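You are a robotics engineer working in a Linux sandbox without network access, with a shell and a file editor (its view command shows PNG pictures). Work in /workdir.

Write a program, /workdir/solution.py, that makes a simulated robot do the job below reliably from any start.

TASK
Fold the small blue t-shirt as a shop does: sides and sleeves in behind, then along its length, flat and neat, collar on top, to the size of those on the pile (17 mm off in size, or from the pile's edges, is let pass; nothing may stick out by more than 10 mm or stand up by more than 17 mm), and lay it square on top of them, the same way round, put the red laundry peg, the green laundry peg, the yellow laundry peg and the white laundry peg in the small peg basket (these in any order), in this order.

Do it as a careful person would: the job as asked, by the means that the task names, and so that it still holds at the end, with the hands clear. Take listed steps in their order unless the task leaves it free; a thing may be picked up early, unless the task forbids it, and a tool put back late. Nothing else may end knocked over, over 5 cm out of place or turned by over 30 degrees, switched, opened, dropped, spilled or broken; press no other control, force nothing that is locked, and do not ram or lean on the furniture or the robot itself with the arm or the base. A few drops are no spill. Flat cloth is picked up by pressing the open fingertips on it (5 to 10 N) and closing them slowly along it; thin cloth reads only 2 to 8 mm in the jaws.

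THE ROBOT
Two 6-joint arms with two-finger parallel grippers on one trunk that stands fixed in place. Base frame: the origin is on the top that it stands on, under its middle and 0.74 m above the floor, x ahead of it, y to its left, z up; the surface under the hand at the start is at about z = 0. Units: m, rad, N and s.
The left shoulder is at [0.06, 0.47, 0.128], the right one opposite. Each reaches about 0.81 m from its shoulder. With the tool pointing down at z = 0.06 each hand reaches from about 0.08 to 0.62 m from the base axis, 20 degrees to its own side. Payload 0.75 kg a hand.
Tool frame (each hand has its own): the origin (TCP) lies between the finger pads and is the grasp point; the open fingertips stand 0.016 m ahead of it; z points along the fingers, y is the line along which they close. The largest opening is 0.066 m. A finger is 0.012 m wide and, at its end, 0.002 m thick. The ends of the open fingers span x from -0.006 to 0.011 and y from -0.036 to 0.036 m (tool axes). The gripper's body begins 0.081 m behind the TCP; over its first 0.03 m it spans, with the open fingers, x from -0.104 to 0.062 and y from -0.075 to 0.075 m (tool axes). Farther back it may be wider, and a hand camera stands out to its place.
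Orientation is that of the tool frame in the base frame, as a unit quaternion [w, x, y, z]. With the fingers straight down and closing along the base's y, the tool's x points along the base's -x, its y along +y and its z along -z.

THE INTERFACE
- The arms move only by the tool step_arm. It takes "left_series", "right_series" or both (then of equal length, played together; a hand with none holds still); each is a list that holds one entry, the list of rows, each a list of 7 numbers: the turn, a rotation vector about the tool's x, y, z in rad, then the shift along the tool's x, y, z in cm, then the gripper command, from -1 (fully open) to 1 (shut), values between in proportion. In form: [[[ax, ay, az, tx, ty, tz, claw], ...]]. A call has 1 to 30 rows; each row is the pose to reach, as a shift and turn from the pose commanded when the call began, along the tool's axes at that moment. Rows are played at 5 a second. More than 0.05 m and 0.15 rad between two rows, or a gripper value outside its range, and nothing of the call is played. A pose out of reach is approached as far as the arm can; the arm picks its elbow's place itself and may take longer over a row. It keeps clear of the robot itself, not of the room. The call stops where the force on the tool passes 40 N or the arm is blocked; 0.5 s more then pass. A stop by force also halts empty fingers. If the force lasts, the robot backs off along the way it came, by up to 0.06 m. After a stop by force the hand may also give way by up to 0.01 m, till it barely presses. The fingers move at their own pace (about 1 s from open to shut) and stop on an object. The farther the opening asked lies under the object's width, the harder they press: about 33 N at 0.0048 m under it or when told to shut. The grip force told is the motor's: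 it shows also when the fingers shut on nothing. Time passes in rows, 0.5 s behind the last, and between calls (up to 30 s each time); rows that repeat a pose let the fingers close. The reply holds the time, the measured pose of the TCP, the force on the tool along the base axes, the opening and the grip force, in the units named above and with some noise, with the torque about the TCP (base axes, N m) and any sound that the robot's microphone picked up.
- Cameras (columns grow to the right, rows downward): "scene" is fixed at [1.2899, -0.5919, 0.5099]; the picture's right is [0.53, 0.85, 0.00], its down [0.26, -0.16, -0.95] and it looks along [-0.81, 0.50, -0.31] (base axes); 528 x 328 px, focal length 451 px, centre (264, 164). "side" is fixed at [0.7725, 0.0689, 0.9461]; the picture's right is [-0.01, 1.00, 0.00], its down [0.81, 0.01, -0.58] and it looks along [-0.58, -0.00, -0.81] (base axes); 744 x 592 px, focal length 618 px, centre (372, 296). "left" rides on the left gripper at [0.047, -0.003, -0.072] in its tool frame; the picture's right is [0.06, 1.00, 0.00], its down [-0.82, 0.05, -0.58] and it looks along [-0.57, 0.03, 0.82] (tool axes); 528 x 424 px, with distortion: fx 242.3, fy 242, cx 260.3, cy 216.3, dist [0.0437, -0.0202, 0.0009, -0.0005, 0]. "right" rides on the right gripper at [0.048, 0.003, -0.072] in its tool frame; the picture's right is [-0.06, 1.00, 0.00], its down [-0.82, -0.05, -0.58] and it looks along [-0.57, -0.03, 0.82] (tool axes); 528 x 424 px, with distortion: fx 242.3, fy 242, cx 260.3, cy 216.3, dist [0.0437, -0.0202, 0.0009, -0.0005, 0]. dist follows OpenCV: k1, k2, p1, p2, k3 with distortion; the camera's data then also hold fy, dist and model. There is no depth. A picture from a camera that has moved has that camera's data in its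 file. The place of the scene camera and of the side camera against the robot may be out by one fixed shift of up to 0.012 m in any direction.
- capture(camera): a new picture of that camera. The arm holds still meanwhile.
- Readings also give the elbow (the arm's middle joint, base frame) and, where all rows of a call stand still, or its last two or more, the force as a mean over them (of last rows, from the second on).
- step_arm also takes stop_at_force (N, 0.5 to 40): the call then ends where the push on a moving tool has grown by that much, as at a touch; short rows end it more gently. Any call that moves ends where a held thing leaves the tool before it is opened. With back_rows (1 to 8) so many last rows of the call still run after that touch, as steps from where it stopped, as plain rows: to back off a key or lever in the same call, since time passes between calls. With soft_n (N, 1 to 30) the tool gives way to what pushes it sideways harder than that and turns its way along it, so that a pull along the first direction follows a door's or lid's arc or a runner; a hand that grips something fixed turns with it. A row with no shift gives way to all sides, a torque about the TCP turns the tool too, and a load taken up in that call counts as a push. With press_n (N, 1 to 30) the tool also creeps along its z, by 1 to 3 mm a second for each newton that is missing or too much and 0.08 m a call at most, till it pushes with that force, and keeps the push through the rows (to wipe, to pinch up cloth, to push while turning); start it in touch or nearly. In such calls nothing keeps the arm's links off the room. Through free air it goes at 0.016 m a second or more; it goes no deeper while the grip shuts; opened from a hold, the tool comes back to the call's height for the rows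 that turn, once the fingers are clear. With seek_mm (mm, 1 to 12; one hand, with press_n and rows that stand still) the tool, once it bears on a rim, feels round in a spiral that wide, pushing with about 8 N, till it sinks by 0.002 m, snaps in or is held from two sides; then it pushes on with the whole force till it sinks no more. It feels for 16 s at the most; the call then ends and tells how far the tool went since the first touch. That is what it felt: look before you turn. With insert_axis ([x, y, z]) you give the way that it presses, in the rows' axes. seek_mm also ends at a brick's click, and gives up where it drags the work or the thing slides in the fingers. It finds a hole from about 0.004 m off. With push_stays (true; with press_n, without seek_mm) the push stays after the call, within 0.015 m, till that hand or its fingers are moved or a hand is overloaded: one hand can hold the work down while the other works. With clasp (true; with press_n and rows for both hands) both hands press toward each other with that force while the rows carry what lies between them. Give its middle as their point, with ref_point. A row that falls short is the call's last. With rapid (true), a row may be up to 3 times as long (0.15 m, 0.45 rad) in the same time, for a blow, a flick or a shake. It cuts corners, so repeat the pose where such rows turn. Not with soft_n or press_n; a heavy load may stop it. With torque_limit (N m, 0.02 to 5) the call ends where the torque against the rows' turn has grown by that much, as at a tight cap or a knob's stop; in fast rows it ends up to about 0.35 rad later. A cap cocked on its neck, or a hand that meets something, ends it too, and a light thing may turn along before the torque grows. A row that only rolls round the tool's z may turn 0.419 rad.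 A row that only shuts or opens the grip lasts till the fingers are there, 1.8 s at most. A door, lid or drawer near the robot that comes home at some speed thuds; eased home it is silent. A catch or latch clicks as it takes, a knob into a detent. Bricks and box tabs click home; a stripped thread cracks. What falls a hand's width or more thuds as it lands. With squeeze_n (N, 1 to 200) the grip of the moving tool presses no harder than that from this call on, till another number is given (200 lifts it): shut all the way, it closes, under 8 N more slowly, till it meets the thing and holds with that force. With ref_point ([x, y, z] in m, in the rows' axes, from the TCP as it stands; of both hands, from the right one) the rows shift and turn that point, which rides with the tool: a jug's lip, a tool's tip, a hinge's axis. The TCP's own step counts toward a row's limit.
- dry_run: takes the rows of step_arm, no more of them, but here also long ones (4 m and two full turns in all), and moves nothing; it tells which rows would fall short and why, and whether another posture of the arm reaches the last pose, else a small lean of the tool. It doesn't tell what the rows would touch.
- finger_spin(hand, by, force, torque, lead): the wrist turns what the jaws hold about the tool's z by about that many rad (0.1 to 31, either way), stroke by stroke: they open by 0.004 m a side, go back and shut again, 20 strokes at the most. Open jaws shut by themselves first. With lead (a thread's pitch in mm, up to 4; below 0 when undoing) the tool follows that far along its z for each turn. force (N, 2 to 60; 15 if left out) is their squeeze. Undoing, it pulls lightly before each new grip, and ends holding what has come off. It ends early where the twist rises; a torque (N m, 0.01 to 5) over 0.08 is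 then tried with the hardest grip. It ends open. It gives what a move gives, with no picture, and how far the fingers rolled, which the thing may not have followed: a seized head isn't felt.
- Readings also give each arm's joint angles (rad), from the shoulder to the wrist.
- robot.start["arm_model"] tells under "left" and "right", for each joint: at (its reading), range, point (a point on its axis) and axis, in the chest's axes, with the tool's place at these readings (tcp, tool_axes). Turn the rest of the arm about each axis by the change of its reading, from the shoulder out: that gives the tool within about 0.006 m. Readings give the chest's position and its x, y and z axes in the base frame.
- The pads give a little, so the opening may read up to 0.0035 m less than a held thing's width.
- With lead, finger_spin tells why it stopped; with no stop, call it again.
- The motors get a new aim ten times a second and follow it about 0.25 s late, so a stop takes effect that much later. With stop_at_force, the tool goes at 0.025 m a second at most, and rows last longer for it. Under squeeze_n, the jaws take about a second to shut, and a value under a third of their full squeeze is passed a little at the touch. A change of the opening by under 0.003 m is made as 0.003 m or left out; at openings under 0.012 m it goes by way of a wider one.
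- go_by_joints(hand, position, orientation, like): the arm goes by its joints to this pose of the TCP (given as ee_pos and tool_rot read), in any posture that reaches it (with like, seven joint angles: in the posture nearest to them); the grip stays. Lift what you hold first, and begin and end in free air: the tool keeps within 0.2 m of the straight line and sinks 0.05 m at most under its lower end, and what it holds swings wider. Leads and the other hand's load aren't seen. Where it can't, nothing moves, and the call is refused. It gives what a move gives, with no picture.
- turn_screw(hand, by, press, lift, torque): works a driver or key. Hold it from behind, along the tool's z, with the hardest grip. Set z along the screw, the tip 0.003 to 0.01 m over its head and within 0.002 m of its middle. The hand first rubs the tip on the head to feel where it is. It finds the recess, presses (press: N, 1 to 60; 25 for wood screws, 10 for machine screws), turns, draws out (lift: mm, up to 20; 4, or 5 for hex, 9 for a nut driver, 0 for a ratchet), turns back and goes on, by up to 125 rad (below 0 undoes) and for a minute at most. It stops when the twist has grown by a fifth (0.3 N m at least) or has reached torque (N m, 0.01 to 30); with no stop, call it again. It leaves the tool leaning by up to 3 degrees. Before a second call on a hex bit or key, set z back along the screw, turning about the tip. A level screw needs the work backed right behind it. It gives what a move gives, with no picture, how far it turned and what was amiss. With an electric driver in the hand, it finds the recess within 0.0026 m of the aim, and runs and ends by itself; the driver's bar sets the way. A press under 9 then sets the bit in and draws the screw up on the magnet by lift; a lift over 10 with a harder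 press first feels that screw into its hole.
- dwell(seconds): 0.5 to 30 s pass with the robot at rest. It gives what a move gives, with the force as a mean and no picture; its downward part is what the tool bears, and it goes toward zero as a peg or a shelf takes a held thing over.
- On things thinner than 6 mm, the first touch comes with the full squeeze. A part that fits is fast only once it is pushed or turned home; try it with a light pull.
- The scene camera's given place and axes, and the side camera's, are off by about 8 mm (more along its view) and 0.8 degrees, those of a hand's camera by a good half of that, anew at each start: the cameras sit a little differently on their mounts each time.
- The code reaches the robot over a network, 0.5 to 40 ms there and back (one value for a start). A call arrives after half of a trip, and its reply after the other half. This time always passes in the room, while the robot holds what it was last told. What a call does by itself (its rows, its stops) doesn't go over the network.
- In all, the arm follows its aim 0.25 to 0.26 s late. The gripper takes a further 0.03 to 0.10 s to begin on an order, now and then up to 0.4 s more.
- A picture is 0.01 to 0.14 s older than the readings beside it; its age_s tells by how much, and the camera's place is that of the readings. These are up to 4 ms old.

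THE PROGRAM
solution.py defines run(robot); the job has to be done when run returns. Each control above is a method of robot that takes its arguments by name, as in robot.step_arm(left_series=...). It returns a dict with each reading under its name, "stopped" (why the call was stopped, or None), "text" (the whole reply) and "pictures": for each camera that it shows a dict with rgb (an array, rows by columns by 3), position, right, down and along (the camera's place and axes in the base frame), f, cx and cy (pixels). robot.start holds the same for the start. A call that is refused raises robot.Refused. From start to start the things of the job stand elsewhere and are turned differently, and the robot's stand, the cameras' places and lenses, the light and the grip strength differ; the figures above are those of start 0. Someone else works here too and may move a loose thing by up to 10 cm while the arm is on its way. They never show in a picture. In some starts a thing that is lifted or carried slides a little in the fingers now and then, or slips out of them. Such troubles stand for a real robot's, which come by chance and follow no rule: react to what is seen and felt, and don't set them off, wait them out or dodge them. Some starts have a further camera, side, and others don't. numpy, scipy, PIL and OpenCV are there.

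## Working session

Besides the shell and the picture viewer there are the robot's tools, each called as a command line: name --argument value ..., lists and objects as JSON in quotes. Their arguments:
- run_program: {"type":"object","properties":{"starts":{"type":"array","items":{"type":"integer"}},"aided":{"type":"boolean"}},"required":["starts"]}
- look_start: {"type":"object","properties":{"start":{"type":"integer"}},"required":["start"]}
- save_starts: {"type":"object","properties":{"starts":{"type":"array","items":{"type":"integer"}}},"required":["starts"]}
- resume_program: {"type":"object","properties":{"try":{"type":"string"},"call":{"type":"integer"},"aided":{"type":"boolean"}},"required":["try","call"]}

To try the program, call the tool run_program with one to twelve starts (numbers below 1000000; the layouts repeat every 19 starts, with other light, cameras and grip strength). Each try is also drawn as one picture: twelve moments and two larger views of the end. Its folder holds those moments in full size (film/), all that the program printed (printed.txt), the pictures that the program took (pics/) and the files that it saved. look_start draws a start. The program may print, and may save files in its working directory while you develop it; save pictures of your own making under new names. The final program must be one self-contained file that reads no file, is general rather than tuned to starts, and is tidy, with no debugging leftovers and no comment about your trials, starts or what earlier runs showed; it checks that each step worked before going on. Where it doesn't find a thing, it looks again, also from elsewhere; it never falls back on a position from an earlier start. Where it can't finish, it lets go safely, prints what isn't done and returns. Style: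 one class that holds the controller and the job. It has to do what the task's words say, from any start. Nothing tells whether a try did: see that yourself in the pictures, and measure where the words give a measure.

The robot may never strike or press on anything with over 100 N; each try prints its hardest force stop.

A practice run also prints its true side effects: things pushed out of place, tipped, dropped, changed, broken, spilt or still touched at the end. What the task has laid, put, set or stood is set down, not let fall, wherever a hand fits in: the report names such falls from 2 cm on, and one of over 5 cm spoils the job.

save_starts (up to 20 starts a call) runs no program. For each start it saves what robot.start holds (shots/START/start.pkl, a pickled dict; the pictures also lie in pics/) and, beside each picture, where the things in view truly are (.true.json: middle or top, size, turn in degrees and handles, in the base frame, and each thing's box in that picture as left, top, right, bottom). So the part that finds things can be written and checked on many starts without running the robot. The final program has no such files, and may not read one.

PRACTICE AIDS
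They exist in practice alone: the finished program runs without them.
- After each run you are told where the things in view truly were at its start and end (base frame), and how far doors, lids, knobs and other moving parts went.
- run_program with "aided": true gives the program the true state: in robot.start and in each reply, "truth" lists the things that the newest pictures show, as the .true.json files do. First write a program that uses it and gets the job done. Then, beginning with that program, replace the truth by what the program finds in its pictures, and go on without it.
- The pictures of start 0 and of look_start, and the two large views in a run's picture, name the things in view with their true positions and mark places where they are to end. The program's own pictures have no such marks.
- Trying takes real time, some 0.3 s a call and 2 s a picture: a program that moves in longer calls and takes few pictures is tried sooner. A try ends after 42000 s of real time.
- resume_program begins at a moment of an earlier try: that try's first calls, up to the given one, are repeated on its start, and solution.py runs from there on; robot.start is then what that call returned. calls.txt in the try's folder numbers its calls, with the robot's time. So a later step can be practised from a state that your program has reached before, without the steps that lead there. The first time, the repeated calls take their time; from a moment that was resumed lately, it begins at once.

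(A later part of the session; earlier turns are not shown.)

View /workdir/dev/a.png

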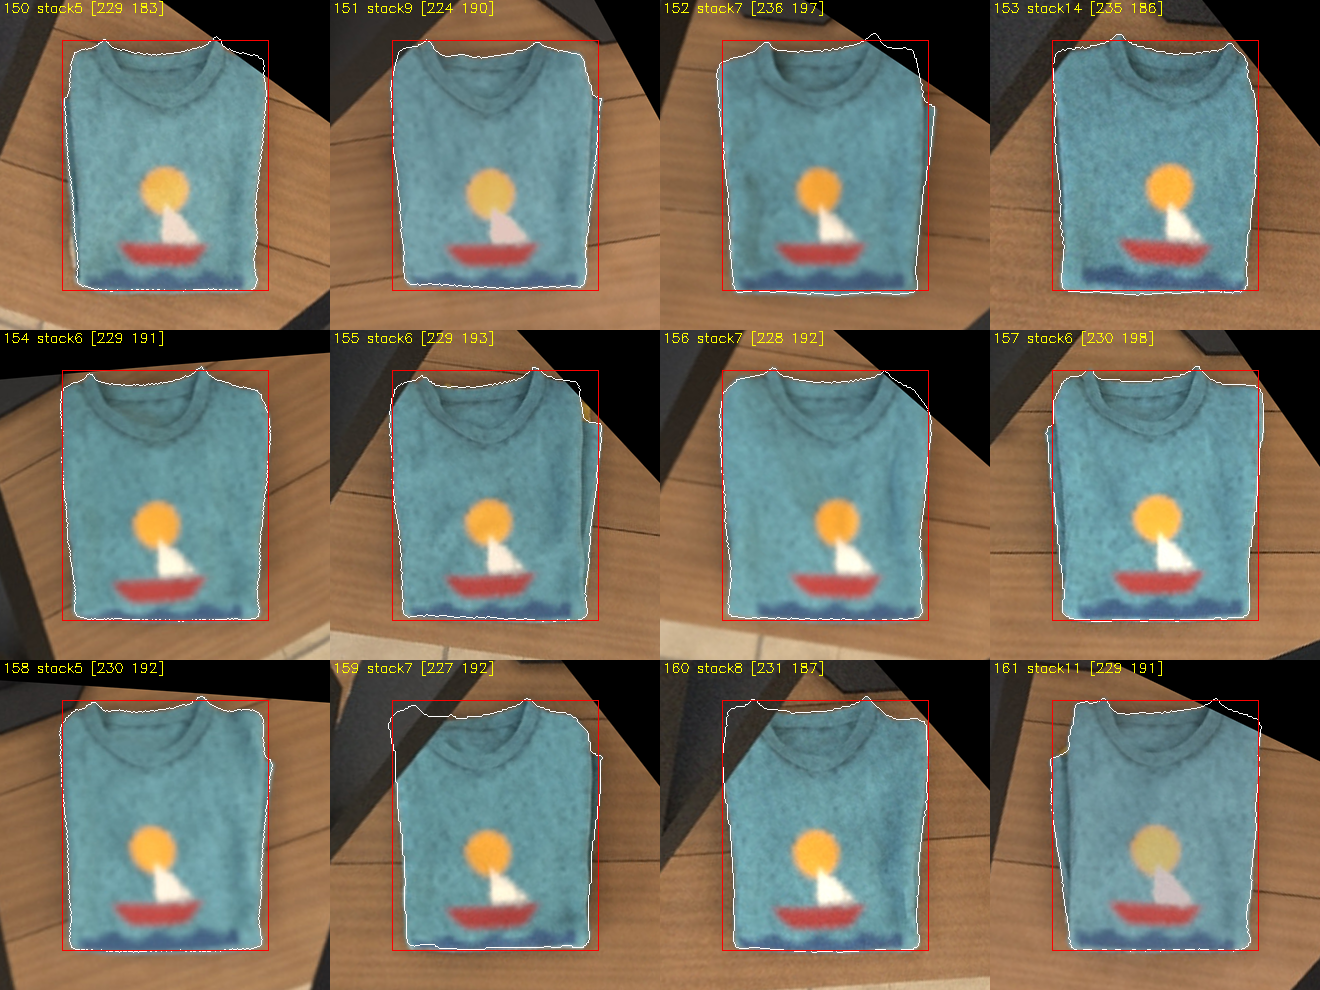

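```bash
cd /workdir && sed -n 1,560p dev/core.py
```

```text
"""Fold the blue t-shirt, lay it on the pile, then put the pegs in the basket."""

from collections import namedtuple
from contextlib import suppress

import cv2
import numpy as np
from scipy import ndimage
from scipy.spatial.transform import Rotation as Rot

# The robot. Hand positions are those of the fingertips; angles are in degrees, joints in radians.
LEFT, RIGHT = "left", "right"
HANDS = (LEFT, RIGHT)
SIDE = {LEFT: 1, RIGHT: -1}
SHOULDER = {h: np.array([0.06, 0.47 * SIDE[h], 0.128]) for h in HANDS}
FINGERTIP = 0.016
UPPER_ARM, FOREARM, HAND_LENGTH = 0.306, 0.300, 0.1997 + FINGERTIP
FRICTION = np.array([0.004, 0.015, 0.008, 0.003, 0.004, 0.006])  # how far each joint trails
SAG = np.array([0, 0.008, 0.004, 0, 0.008, 0])
STIFFNESS = 2500  # N/m at the fingertips
FULL_OPENING = 0.066
MOST_ROLL = 125
MAST_RADIUS, FOOT_RADIUS = 0.03, 0.11
LENS = np.array([0.047, 0, -0.072 - FINGERTIP])  # the hand camera's place in the tool's axes
HAND_BALLS = np.array([[0, 0.055, -0.11, 0.026], [0, -0.055, -0.11, 0.026], [-0.075, 0, -0.115, 0.034],
                       [0.045, 0, -0.10, 0.02], [0, 0, -0.12, 0.04], [0, 0, -0.17, 0.04], [0, 0, -0.216, 0.04]])
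UP = np.array([0.0, 0.0, 1.0])
DOWN = Rot.from_matrix(np.diag([-1.0, 1.0, -1.0]))

# Poses for looking, as x, y, z, roll and outward lean of the left hand; the right hand mirrors them.
OVERLOOK = (0.27, 0.20, 0.44, 158, 44)
STAND_BY = (0.30, 0.36, 0.265, 0, 0)
TOUR = ((0.30, 0.22, 0.265, 0, 0), (0.25, 0.25, 0.175, -20, -12), (0.28, 0.18, 0.185, -80, 10),
        (0.33, 0.35, 0.285, -150, 20), (0.245, 0.175, 0.385, -158, 32), (0.36, 0.20, 0.185, -158, 10),
        (0.38, 0.42, 0.245, -60, 0), (0.30, 0.18, 0.285, 70, 10), (0.34, 0.15, 0.175, 100, 15),
        (0.255, 0.165, 0.225, 158, 35), (0.30, 0.34, 0.345, 158, 25), (0.245, 0.195, 0.405, 158, 32))

# The top view of the table: rows run along x, columns along y.
CELL = 0.0015
MAP_X = np.arange(-0.20, 0.68, CELL)
MAP_Y = np.arange(-0.66, 0.78, CELL)
WOOD = np.array([150.0, 110.0, 75.0])  # every picture is balanced so that the table has this colour
WICKER = np.array([153.0, 116.0, 66.0])

# The shirt, measured along it from the hem (s) and across it from its middle (t).
HALF_SHIRT = np.array([(0, 0.158), (0.26, 0.158), (0.25, 0.18), (0.335, 0.232), (0.39, 0.15), (0.436, 0.05)])
SHIRT = np.vstack([HALF_SHIRT, [(0.428, 0)], HALF_SHIRT[::-1] * (1, -1)])
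SHIRT_LENGTH = 0.436
PILE_SIZE, PILE_TOP, PILE_EDGE = np.array([0.229, 0.189]), 0.042, 0.033
MOST_OFF, MOST_OUT, MOST_UP = 0.015, 0.01, 0.014  # what is let pass: off in size or place, sticking out, standing up

# How it is handled.
MOST_ROUNDS, MOST_MOVES = 6, 20
BITE, DEEPER = 0.021, 0.008  # how much of an edge a pinch takes, and how much more after a miss
FOLD_GRIPS, FOLD_LINES = np.array([0.028, 0.39]), np.array([0.088, 0.079])  # where the first side is folded
CREASE_GAPS = (0.177, 0.167)  # between the side folds at hem and neck; their rounding adds to the width
TURN_GRIPS, SHOULDER_GRIP = np.array([0.045, 0.405]), (0.392, 0.066)
LENGTH_SLACK = 0.023  # what the rounding of the last fold takes from the length
SCOOP, SCOOP_LEAN, SCOOP_INSET, SCOOP_PIN = 0.026, 30, 0.036, 0.01
ALL_LAYERS = 0.00445  # the least that the jaws read on both halves of the folded shirt
DRAG_LAG, DRAG_SKEW, DRAG_SPREAD = 0.008, 0.4, 0.011  # how the shirt trails, swings and widens when drawn onto the pile
PUSH_MIDDLE, PUSH_DEPTH = np.array([-0.004, 0]), np.array([0.125, 0.093])  # where the fingertips meet the pile
PUSH_TURN = 300  # how far a push can turn the pile in a metre
PUSH_CLEARANCE, PUSH_RISE = 0.0025, 0.006  # the fingertips' height over the table, and how far they may ride up
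PUSH_LEANS = (24, 28, 20, 32, 16, 36, 40, 44, 48, 12)

# Pegs and basket, and where they wait while the shirt needs the room.
PEG_LENGTH, PEG_WIDTH, PEG_TOP = 0.076, 0.016, 0.013
PEG_COLOURS = {"red": (0.88, -0.22), "green": (-0.3, -0.53), "yellow": (0.25, -0.92), "white": (0.06, -0.11)}
PEG_LIMIT = -0.372
BASKET_RADIUS, BASKET_TOP, BASKET_FLOOR = 0.093, 0.05, 0.006
BASKET_PARK, BASKET_LANE = np.array([-0.08, -0.21]), np.array([0.06, -0.21])


# The folded shirt as it is seen. Its frame's first axis runs from the collar to the fold.
Packet = namedtuple("Packet", "frame size holds heights sticks_out print_up")


class Hitch(Exception):
    """A step has not worked; it may when tried again."""


class Spoilt(Hitch):
    """The folding has to start afresh."""


# ---------------------------------------------------------------- geometry

def unit(v):
    return np.asarray(v, float) / max(np.linalg.norm(v), 1e-9)


def heading(v):
    return np.degrees(np.arctan2(v[1], v[0]))


def direction(degrees):
    return np.stack([np.cos(np.radians(degrees)), np.sin(np.radians(degrees))], -1)


def wrap(degrees, period=360):
    return (degrees + period / 2) % period - period / 2


def at(xy, z):
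    return np.array([xy[0], xy[1], z], float)


def frame_of(origin, angle, mirror=1):
    """A frame on the table: its rows are the two axes and the origin."""
    return np.array([direction(angle), mirror * direction(angle + 90), origin])


def on(frame, s, t):
    return np.multiply.outer(s, frame[0]) + np.multiply.outer(t, frame[1]) + frame[2]


def local(frame, xy):
    return (xy - frame[2]) @ frame[:2].T


def corners(frame, size):
    return on(frame, *(np.array([[1, 1, -1, -1], [1, -1, -1, 1]]) * size[:, None] / 2))


def rotated(v, angle):
    return v @ frame_of((0, 0), angle)[:2]


def bearing(hand, p):
    """Heading of a point as seen from the hand's shoulder."""
    return heading(np.asarray(p[:2]) - SHOULDER[hand][:2])


def tool(yaw, lean=(0, 0)):
    """Fingers down and closing across `yaw`, then pointed aside by the vector `lean`."""
    tilt = np.asarray(lean, float) @ [[0, -1, 0], [1, 0, 0]]
    return Rot.from_rotvec(tilt, degrees=True) * Rot.from_rotvec(np.multiply.outer(yaw, UP), degrees=True) * DOWN


def attitude(rot):
    """The yaw and the lean that `tool` makes this rotation from."""
    z = rot.apply(UP)
    lean = np.degrees(np.arccos(np.clip(-z[2], -1, 1))) * unit(z[:2])
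    return (tool(0, lean).inv() * rot).as_rotvec(degrees=True)[2] * -1, lean


def stance_of(hand, p, rot):
    """Roll, outward lean and sideways lean against the arm's own plane."""
    own, (yaw, lean) = bearing(hand, p), attitude(rot)
    return np.array([wrap(yaw - own), *local(frame_of((0, 0), own), lean)])


def from_stance(hand, p, stance):
    own = bearing(hand, p)
    return tool(own + stance[0], on(frame_of((0, 0), own), stance[1], stance[2]))


def joints_of(hand, p, rot):
    """The six joint angles of one or many poses, and the wrist's distance from the shoulder."""
    w = p - HAND_LENGTH * rot.apply(UP) - SHOULDER[hand]
    span = np.linalg.norm(w, axis=-1)
    d = np.clip(span, 0.05, UPPER_ARM + FOREARM - 1e-4)
    waist, rise = np.arctan2(w[..., 1], w[..., 0]), np.arctan2(w[..., 2], np.hypot(w[..., 0], w[..., 1]))
    upper = rise + np.arccos((d * d + UPPER_ARM ** 2 - FOREARM ** 2) / (2 * d * UPPER_ARM))
    fore = rise - np.arccos((d * d + FOREARM ** 2 - UPPER_ARM ** 2) / (2 * d * FOREARM))
    m = (Rot.from_euler("ZY", np.stack([waist, -fore], -1)).inv() * rot * Rot.from_euler("y", -np.pi / 2)).as_matrix()
    twist, roll = np.arctan2(m[..., 1, 0], -m[..., 2, 0]), np.arctan2(m[..., 0, 1], m[..., 0, 2])
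    return np.stack([waist, upper, fore - upper, twist, np.arccos(np.clip(m[..., 0, 0], -1, 1)), roll], -1), span


def pose_of(hand, q):
    """The pose for one or many sets of joint angles."""
    waist, upper, elbow, twist, pitch, roll = np.asarray(q).T
    fore = upper + elbow
    r = UPPER_ARM * np.cos(upper) + FOREARM * np.cos(fore)
    z = UPPER_ARM * np.sin(upper) + FOREARM * np.sin(fore)
    rot = (Rot.from_euler("ZY", np.stack([waist, -fore], -1))
           * Rot.from_euler("XYX", np.stack([twist, pitch, roll], -1)) * Rot.from_euler("y", np.pi / 2))
    wrist = SHOULDER[hand] + np.stack([r * np.cos(waist), r * np.sin(waist), z], -1)
    return wrist + HAND_LENGTH * rot.apply(UP), rot


def offset_pose(hand, p, rot, offsets):
    """The pose that results when the joints are turned on by small offsets."""
    q = joints_of(hand, p, rot)[0]
    moved, turned = pose_of(hand, q + offsets)
    return p + moved - pose_of(hand, q)[0], turned


def balls_of(p, rot):
    """Centres of the balls that stand for the hand's bulk."""
    return p + np.einsum("...ij,bj->...bi", rot.as_matrix(), HAND_BALLS[:, :3])


def strain(hand, p, rots):
    """By about how many metres poses exceed the arm's reach or come too near mast and table."""
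    q, span = joints_of(hand, p, rots)
    balls, radii = balls_of(p, rots), HAND_BALLS[:, 3]
    wrist, shoulder = balls[..., -1, :2], SHOULDER[hand][:2]
    share = np.clip(-(wrist - shoulder) @ shoulder / ((wrist - shoulder) ** 2).sum(-1), 0, 1)
    excess = [span - 0.575, 0.22 - span, 0.1 * (0.3 - q[..., 4]), 0.1 * (q[..., 4] - 2.05),
              0.1 * (abs(q[..., 3]) - 1.35), 0.1 * (abs(q[..., 5]) - 2.5), 0.1 * (q[..., 1] - 2.2),
              (radii + MAST_RADIUS + 0.015 - np.hypot(balls[..., 0], balls[..., 1])).max(-1),
              0.045 + MAST_RADIUS - np.linalg.norm(shoulder + share[..., None] * (wrist - shoulder), axis=-1),
              (radii + np.where(balls[..., 0] - radii < 0.015, BASKET_TOP + 0.008, 0.002) - balls[..., 2]).max(-1)]
    return np.maximum(excess, 0).sum(0)


def easy_pose(hand, p, yaw=None, lean=(0, 0)):
    """The pose at p nearest to the wanted yaw and lean that the arm can take."""
    p, own = np.asarray(p, float), bearing(hand, p)
    yaw = own + (0 if yaw is None else np.clip(wrap(yaw - own), -MOST_ROLL, MOST_ROLL))
    if not strain(hand, p, tool(yaw, lean)):
        return p, tool(yaw, lean)
    turn, size, way = (a.ravel() for a in np.meshgrid([0, -20, 20, -45, 45], np.arange(0, 91, 5), np.arange(0, 360, 20)))
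    rots = tool(np.clip(yaw + turn, own - MOST_ROLL, own + MOST_ROLL), lean + size[:, None] * direction(own + way))
    return p, rots[int(np.argmin(size + 1.2 * abs(turn) + 5000 * strain(hand, p, rots)))]


def eased(hand, p, rot):
    """A pose as it is, or leaned as far as the arm needs."""
    return easy_pose(hand, p, *attitude(rot)) if strain(hand, p, rot) else (p, rot)


def risen(hand, p, rot):
    """The pose of a hand that has been drawn back and up from the table."""
    return eased(hand, at(p - 0.05 * rot.apply(UP), 0.12), rot)


def level_pose(hand, spot, yaw, leeway, lean=0):
    """A pose that sets both fingertips level on a spot of the table, turned by no more than
    `leeway` from `yaw` and leaned about the closing line; None if the arm has none."""
    turn, tilt = (a.ravel() for a in np.meshgrid(np.linspace(-leeway, leeway, 13), np.arange(-30, 51, 4)))
    rots = tool(yaw + turn, tilt[:, None] * direction(yaw + turn))
    excess = strain(hand, at(spot, 0.008), rots) + (abs(wrap(yaw + turn - bearing(hand, spot))) > MOST_ROLL)
    best = int(np.argmin(abs(tilt - lean) + abs(turn) + 1e5 * excess))
    return None if excess[best] else (touching(spot, rots[best]), rots[best])


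def touching(spot, rot, z=0.0):
    """The hand's position when the fingertips' lowest edge lies on a spot."""
    edge = rot.apply([1, 0, 0])
    return at(spot, z) - edge * np.clip(0.0025 - 0.06 * edge[2], -0.006, 0.011)


def claw(opening):
    return float(np.clip(1 - 2 * opening / FULL_OPENING, -1, 1))


def viewpoint(hand, x, y, z, roll, lean):
    p = np.array([x, y * SIDE[hand], z])
    return p, from_stance(hand, p, (roll * SIDE[hand], lean, 0)), FULL_OPENING


def viewing_pose(hand, point, distance):
    """The pose in which the camera looks between the fingers at a point, as nearly from above as the arm can."""
    own = bearing(hand, point)
    for tilt in np.arange(0, 41, 4)[:, None] * direction(own):
        rot = tool(own + 140 * SIDE[hand], tilt) * Rot.from_euler("y", 50, degrees=True)
        p = point - distance * tool(0, tilt).apply(UP) - rot.apply(LENS)
        if not strain(hand, p, rot):
            break
    return p, rot, FULL_OPENING


def rows_to(begin, step, speed, turn):
    """Rows from `begin` to the goals of one step, all hands arriving together."""
    end = {h: [old if new is None else new for old, new in zip(begin[h], (*step.get(h, ()), None, None, None))] for h in begin}
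    stances = {h: (stance_of(h, *begin[h][:2]), stance_of(h, *end[h][:2])) for h in begin}

    def between(h, f):
        p = begin[h][0] + f * (end[h][0] - begin[h][0])
        rot = from_stance(h, p, stances[h][0] + f * (stances[h][1] - stances[h][0]))
        return p, rot, begin[h][2] + f * (end[h][2] - begin[h][2]) if step.get("ramp") else end[h][2]

    count = max(step.get("rows", 1), *(int(np.ceil(np.linalg.norm(end[h][0] - begin[h][0]) / speed - 0.01)) for h in begin))
    while True:
        rows = [{h: between(h, k / count) for h in begin} for k in range(count + 1)]
        widest = max((a[h][1].inv() * b[h][1]).magnitude() for h in begin for a, b in zip(rows, rows[1:]))
        if widest <= turn:
            return rows[1:]
        count = max(count + 1, int(count * widest / turn))


def split(last, row, scale):
    """The row, in as many parts as the limit on a row's length asks for."""
    turns = {h: (last[h][1].inv() * row[h][1]).as_rotvec() for h in row}
    size = max(max(np.linalg.norm(row[h][0] - last[h][0]) / 0.047, np.linalg.norm(turns[h]) / 0.145) for h in row)
    count = max(1, int(np.ceil(size / scale)))
    return [{h: (last[h][0] + f * (row[h][0] - last[h][0]), last[h][1] * Rot.from_rotvec(f * turns[h]), row[h][2])
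             for h in row} for f in np.arange(1, count + 1) / count]


def fit_lag(senses, lags):
    """For each joint, the part of its lag that goes with the sense of its last move, and the steady part."""
    return np.array([np.linalg.solve([[s @ s + 1, s.sum()], [s.sum(), len(s) + 1]], [s @ d, d.sum()])
                     for s, d in zip(senses, lags)]).T


def steady_turn(frame, shift, turn, shares):
    """Frames along the arc that shifts a frame and turns it by an angle."""
    return [frame_of(frame[2] + f * rotated(shift, (f - 1) * turn / 2), heading(frame[0]) + f * turn) for f in shares]


def push_plan(pile, goal, way, steer):
    """The frames that a push along `way`, one of the pile's own axes, takes it through toward a goal,
    and the point to push at. The pile goes as it heads, so it is steered, by up to `steer` degrees."""
    onward, aside = local(frame_of(pile[2], heading(way @ goal[:2])), goal[2])
    angle, wanted, length = wrap(heading(pile[0]) - heading(goal[0])), 0, onward
    if steer and onward > 0.1 and abs(aside - onward * np.radians(angle) / 2) > 0.008:
        length = min(onward / 2, 0.12)
        limit = min(steer, PUSH_TURN * (onward - length))
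        wanted = np.clip((2 * np.degrees(aside) - length * angle) / onward, -limit, limit)
    length = np.clip(length, min(abs(wanted - angle) / PUSH_TURN, 0.03) + 0.001, 0.16)
    turn = np.clip(wanted - angle, -PUSH_TURN * length, PUSH_TURN * length)
    course = rotated(way, heading(pile[0]) + turn / 2)
    point = PUSH_MIDDLE - PUSH_DEPTH * way - 0.0064 * np.radians(turn) / length * rotated(way, 90)
    return steady_turn(pile, length * course, turn, np.linspace(0, 1, 2 + int(length / 0.025))), point


def pushing_poses(hand, frames, point, way, flip):
    """The hand's poses for a push, from just before the pile and as far as the arm can follow.
    It keeps one lean, since a joint that turns back would make the fingertips jump."""
    spots = [on(frames[0], *(point - 0.028 * way))] + [on(frame, *point) for frame in frames]
    aheads = [way @ frame[:2] for frame in frames[:1] + frames]
    rots = [tool(np.full(len(PUSH_LEANS), heading(ahead) + flip), np.outer(PUSH_LEANS, ahead)) for ahead in aheads]
    reach = np.cumprod([strain(hand, at(spot, 0.008), rot) == 0 for spot, rot in zip(spots, rots)], 0).sum(0)
    lean = int(np.argmax(reach))
    return [(at(spot, touching(spot, rot[lean])[2]), rot[lean]) for spot, rot in zip(spots, rots)][:reach[lean]]


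def bar(middle, angle):
    """Points along a peg."""
    return middle + np.linspace(-0.5, 0.5, 9)[:, None] * PEG_LENGTH * direction(angle)


def free_place(bars, front):
    """A place and heading at the table's right end that keeps a finger's room from these pegs."""
    for y, angle, margin in ((-0.475, 90, 0.03), (-0.395, 0, 0.055)):
        for x in np.arange(0.26, front - margin, 0.005):
            spot = np.array([x, y])
            if np.linalg.norm(bar(spot, angle)[:, None] - np.vstack(bars), axis=2).min() > 0.035:
                return spot, angle
    raise Hitch("there is no room to lay a peg aside")


def peg_pose(spot, angle):
    """The right hand's pose for taking a peg."""
    own = bearing(RIGHT, spot)
    yaw = own + wrap(angle - own, 180)
    p, rot = easy_pose(RIGHT, at(spot, 0.005), yaw)
    return p + 0.012 * abs(rot.apply([0, 1, 0])[2]) * UP, rot


def turned_to(spot, rot, angle):
    """The right hand's rotation turned about the upright by an angle, or by half a turn
    more or less where that suits the arm better."""
    rots = Rot.from_rotvec(np.outer(angle + np.array([0, 180]), UP), degrees=True) * rot
    p = at(spot, 0.02)
    return rots[int(np.argmin(abs(joints_of(RIGHT, p, rots)[0][:, 5]) + 100 * strain(RIGHT, p, rots)))]


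# ------------------------------------------------------------------ cameras

def project(view, points):
    """Pixel coordinates of points; those behind or far beside the camera land outside."""
    c = (points - view["position"].astype(np.float32)) @ view["axes"].astype(np.float32)
    x, y = (c[..., i] / np.maximum(c[..., 2], 1e-3) for i in (0, 1))
    k1, k2, p1, p2, k3 = map(float, view["dist"])
    r2 = np.minimum(x * x + y * y, 2.5)
    gain = 1 + r2 * (k1 + r2 * (k2 + r2 * k3))
    u = x * gain + 2 * p1 * x * y + p2 * (r2 + 2 * x * x)
    v = y * gain + p1 * (r2 + 2 * y * y) + 2 * p2 * x * y
    return np.stack([view["cx"] - 0.5 + view["f"] * u, view["cy"] - 0.5 + view["fy"] * v], -1).astype(np.float32)


def grid(xs, ys, z):
    x, y = np.meshgrid(xs.astype(np.float32), ys.astype(np.float32), indexing="ij")
    return np.stack([x, y, np.full_like(x, z)], -1)


def top_view(view, z=0.0, xs=MAP_X, ys=MAP_Y):
    """A picture laid on the plane at height z, and the cells of it that the fingers leave clear."""
    uv = project(view, grid(xs, ys, z))
    return cv2.remap(view["rgb"], uv, None, cv2.INTER_LINEAR), cv2.remap(view["clear"], uv, None, cv2.INTER_LINEAR) > 250


def mosaic(views, z):
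    """One top view from many, each cell from the views that are nearest to it."""
    points, total, weight = grid(MAP_X, MAP_Y, z), 0.0, 1e-12
    for view in views:
        picture, seen = top_view(view, z)
        ray = view["position"].astype(np.float32) - points
        w = seen * (0.4 * ray[..., 2] / (ray ** 2).sum(-1)) ** 6
        total, weight = total + w[..., None] * picture, weight + w
    return np.where(weight[..., None] > 1e-9, total / weight[..., None], WOOD).astype(np.uint8)


def place_of(rows, cols):
    """Table coordinates of cells of the top view."""
    return np.stack([MAP_X[0] + CELL * np.asarray(rows), MAP_Y[0] + CELL * np.asarray(cols)], -1)


def points_of(mask):
    return place_of(*np.nonzero(mask))


def value_at(image, xy):
    cells = (np.asarray(xy) - (MAP_X[0], MAP_Y[0])) / CELL
    return ndimage.map_coordinates(image, np.moveaxis(cells, -1, 0), order=1, mode="nearest")


def disc(radius):
    n = 2 * max(int(round(radius / CELL)), 1) + 1
    return cv2.getStructuringElement(cv2.MORPH_ELLIPSE, (n, n))


def grown(mask, radius):
    """A mask widened by a radius, or narrowed by a negative one."""
    return (cv2.dilate if radius > 0 else cv2.erode)(mask.astype(np.uint8), disc(abs(radius))) > 0


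def largest(mask):
    count, labels, stats, _ = cv2.connectedComponentsWithStats(mask.astype(np.uint8))
    return labels == 1 + np.argmax(stats[1:, cv2.CC_STAT_AREA]) if count > 1 else mask


def near(xy, radius):
    return (MAP_X[:, None] - xy[0]) ** 2 + (MAP_Y - xy[1]) ** 2 < radius ** 2


# ------------------------------------------------------------------- colour

def chroma(rgb, blur=0.0):
    """Red and blue against green, as logarithms; the light's strength drops out of them."""
    rgb = np.asarray(rgb, np.float32)
    light = np.log((cv2.GaussianBlur(rgb, (0, 0), blur) if blur else rgb) + 3)
    return light[..., [0, 2]] - light[..., 1:2]


def is_wood(rgb):
    return (np.linalg.norm(chroma(rgb, 1.5) - chroma(WOOD), axis=-1) < 0.13) & (rgb[..., 0] > 35)


def is_blue(rgb):
    """The blue shirt, with the red of its print."""
    red, blue = np.moveaxis(chroma(rgb, 1.0), -1, 0)
    return (red < 0) & grown(grown((red < -0.15) & (blue > -0.2), -0.003), 0.009) | grown(grown((red > 0.65) & (blue > -0.15), -0.003), 0.006)


def is_yellow(rgb):
    red, blue = np.moveaxis(chroma(rgb, 1.0), -1, 0)
    return grown(grown((red + blue < -0.35) & (red > -0.1) & (rgb[..., 0] > 110), -0.004), 0.004)


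def is_cloth(rgb):
    return is_blue(rgb) | is_yellow(rgb)


def texture(rgb):
    """A picture's fine pattern, with even contrast."""
    light = np.log(rgb.astype(np.float32) + 8)
    fine = cv2.GaussianBlur(light, (0, 0), 0.7) - cv2.GaussianBlur(light, (0, 0), 4)
    return fine / np.sqrt(cv2.GaussianBlur((fine * fine).sum(-1), (0, 0), 4) + 1e-4)[..., None]


def table_pixels(view):
    picture, seen = top_view(view, 0, np.arange(0.08, 0.46, 0.006), np.arange(-0.5, 0.6, 0.006))
    return picture[seen].astype(np.float32)


def colour_cast(views):
    """The gains that give the table, the commonest colour in one camera's views, its own colour."""
    pixels = np.vstack([table_pixels(view) for view in views])
    tints = chroma(pixels)
    common = np.median(tints, 0)
    for radius in (0.3, 0.2, 0.1, 0.1):
        close = np.linalg.norm(tints - common, axis=1) < radius
        common = np.median(tints[close], 0)
    return WOOD / np.median(pixels[close], 0)


def balanced(view, gains):
    """The view with colour cast and exposure evened out."""
    pixels = table_pixels(view) * gains
    wood = pixels[np.linalg.norm(chroma(pixels) - chroma(WOOD), axis=1) < 0.12]
    exposure = WOOD[1] / np.median(wood[:, 1]) if len(wood) > 100 else 1
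    return dict(view, rgb=np.clip(view["rgb"] * gains * exposure, 0, 255).astype(np.uint8))


def clear_of_fingers(views):
    """The part of a hand camera's picture that the open fingers do not hide."""
    light = np.percentile([view["rgb"].max(2) for view in views], 70, axis=0)
    fingers = cv2.morphologyEx((light < 0.62 * np.percentile(light, 75)).astype(np.uint8), cv2.MORPH_OPEN, np.ones((3, 3)))
    return 255 * (cv2.dilate(fingers, np.ones((9, 9))) == 0).astype(np.uint8)


# -------------------------------------------------------------- calibration

def table_features(view):
    """Keypoints of a view's top view: where they seem to lie, their descriptors,
    and whether they are on bare table."""
    picture, seen = top_view(view)
    bare = grown(is_wood(picture), -0.012)
    grey = cv2.cvtColor(picture, cv2.COLOR_RGB2GRAY)
    sift = cv2.SIFT_create(contrastThreshold=0.008, edgeThreshold=12)
    found = {(round(k.pt[0]), round(k.pt[1])): k for k in sift.detect(grey, grown(seen, -0.009).astype(np.uint8)) if k.size > 2.5}
    best = sorted(found.values(), key=lambda k: -k.response)[:900]
    keys, marks = sift.compute(grey, [cv2.KeyPoint(*k.pt, k.size, 0, k.response, k.octave) for k in best])
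    if marks is None:
        return np.zeros((0, 2)), np.zeros((0, 128)), np.zeros(0, bool)
    cols, rows = np.array([k.pt for k in keys]).T - 0.25
    marks = np.sqrt(marks / np.maximum(marks.sum(1, keepdims=True), 1))
    return place_of(rows, cols), marks, bare[rows.astype(int), cols.astype(int)]


def match_views(views, gate):
    """Spots seen in two views: (view, view, on bare table) and the two camera-frame rays."""
    features = [table_features(v) for v in views]
    rays = [(np.c_[xy, np.zeros(len(xy))] - v["position"]) @ v["axes"] for v, (xy, *_) in zip(views, features)]
    pairs, seen = [], []
    for i, (xy_i, marks_i, bare) in enumerate(features):
        for j, (xy_j, marks_j, _) in enumerate(features[:i]):
            if min(len(xy_i), len(xy_j)) < 5:
                continue
            alike = marks_i @ marks_j.T * (np.linalg.norm(xy_i[:, None] - xy_j, axis=2) < gate)
            a, b = np.arange(len(xy_i)), alike.argmax(1)
            second, first = np.sort(alike, 1)[:, -2:].T
            good = (alike.argmax(0)[b] == a) & (first > 0.88) & (1 - first < 0.6 * (1 - second))
            spread = {tuple(np.floor(xy_i[k] / 0.025)): k for k in a[good][np.argsort(first[good])]}
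            if len(spread) >= 4:
                pairs += [(i, j, bare[k]) for k in spread.values()]
                seen += [(unit(rays[i][k]), unit(rays[j][b[k]])) for k in spread.values()]
    return np.array(pairs), np.array(seen)


def fit_arms(views, pairs, rays, start, scales):
    """Joint offsets and camera mount errors (12 numbers an arm) that make the views agree."""
    prior = np.tile([0.025, 0.025, 0.025, 0.07, 0.04, 0.05] + [0.004] * 3 + [0.007] * 3, 2)
    own = {h: [i for i, v in enumerate(views) if v["hand"] == h] for h in HANDS}
    q = np.array([v["joints"] for v in views])
    lens = np.array([v["lens"] for v in views])
    mount = np.array([v["mount"] for v in views])
    i, j, bare = pairs.T

    def sight_lines(x):
        centre, axes = np.zeros((len(views), 3)), np.zeros((len(views), 3, 3))
        for h, e in zip(HANDS, x.reshape(2, 12)):
            p, rot = pose_of(h, q[own[h]] + e[:6])
            centre[own[h]] = p + rot.apply(lens[own[h]] + e[6:9])
            axes[own[h]] = (rot * Rot.from_rotvec(e[9:])).as_matrix() @ mount[own[h]]
        a, b = np.einsum("nij,nj->ni", axes[i], rays[:, 0]), np.einsum("nij,nj->ni", axes[j], rays[:, 1])
        return centre[i], a, centre[j], b

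    def misfit(x, flat):
        ca, a, cb, b = sight_lines(x)
        base = ca - cb
        lever = np.sqrt((np.cross(a, base) ** 2 + np.cross(b, base) ** 2).sum(1) + 1e-12)
        skew = (np.cross(a, b) * base).sum(1) / lever
```

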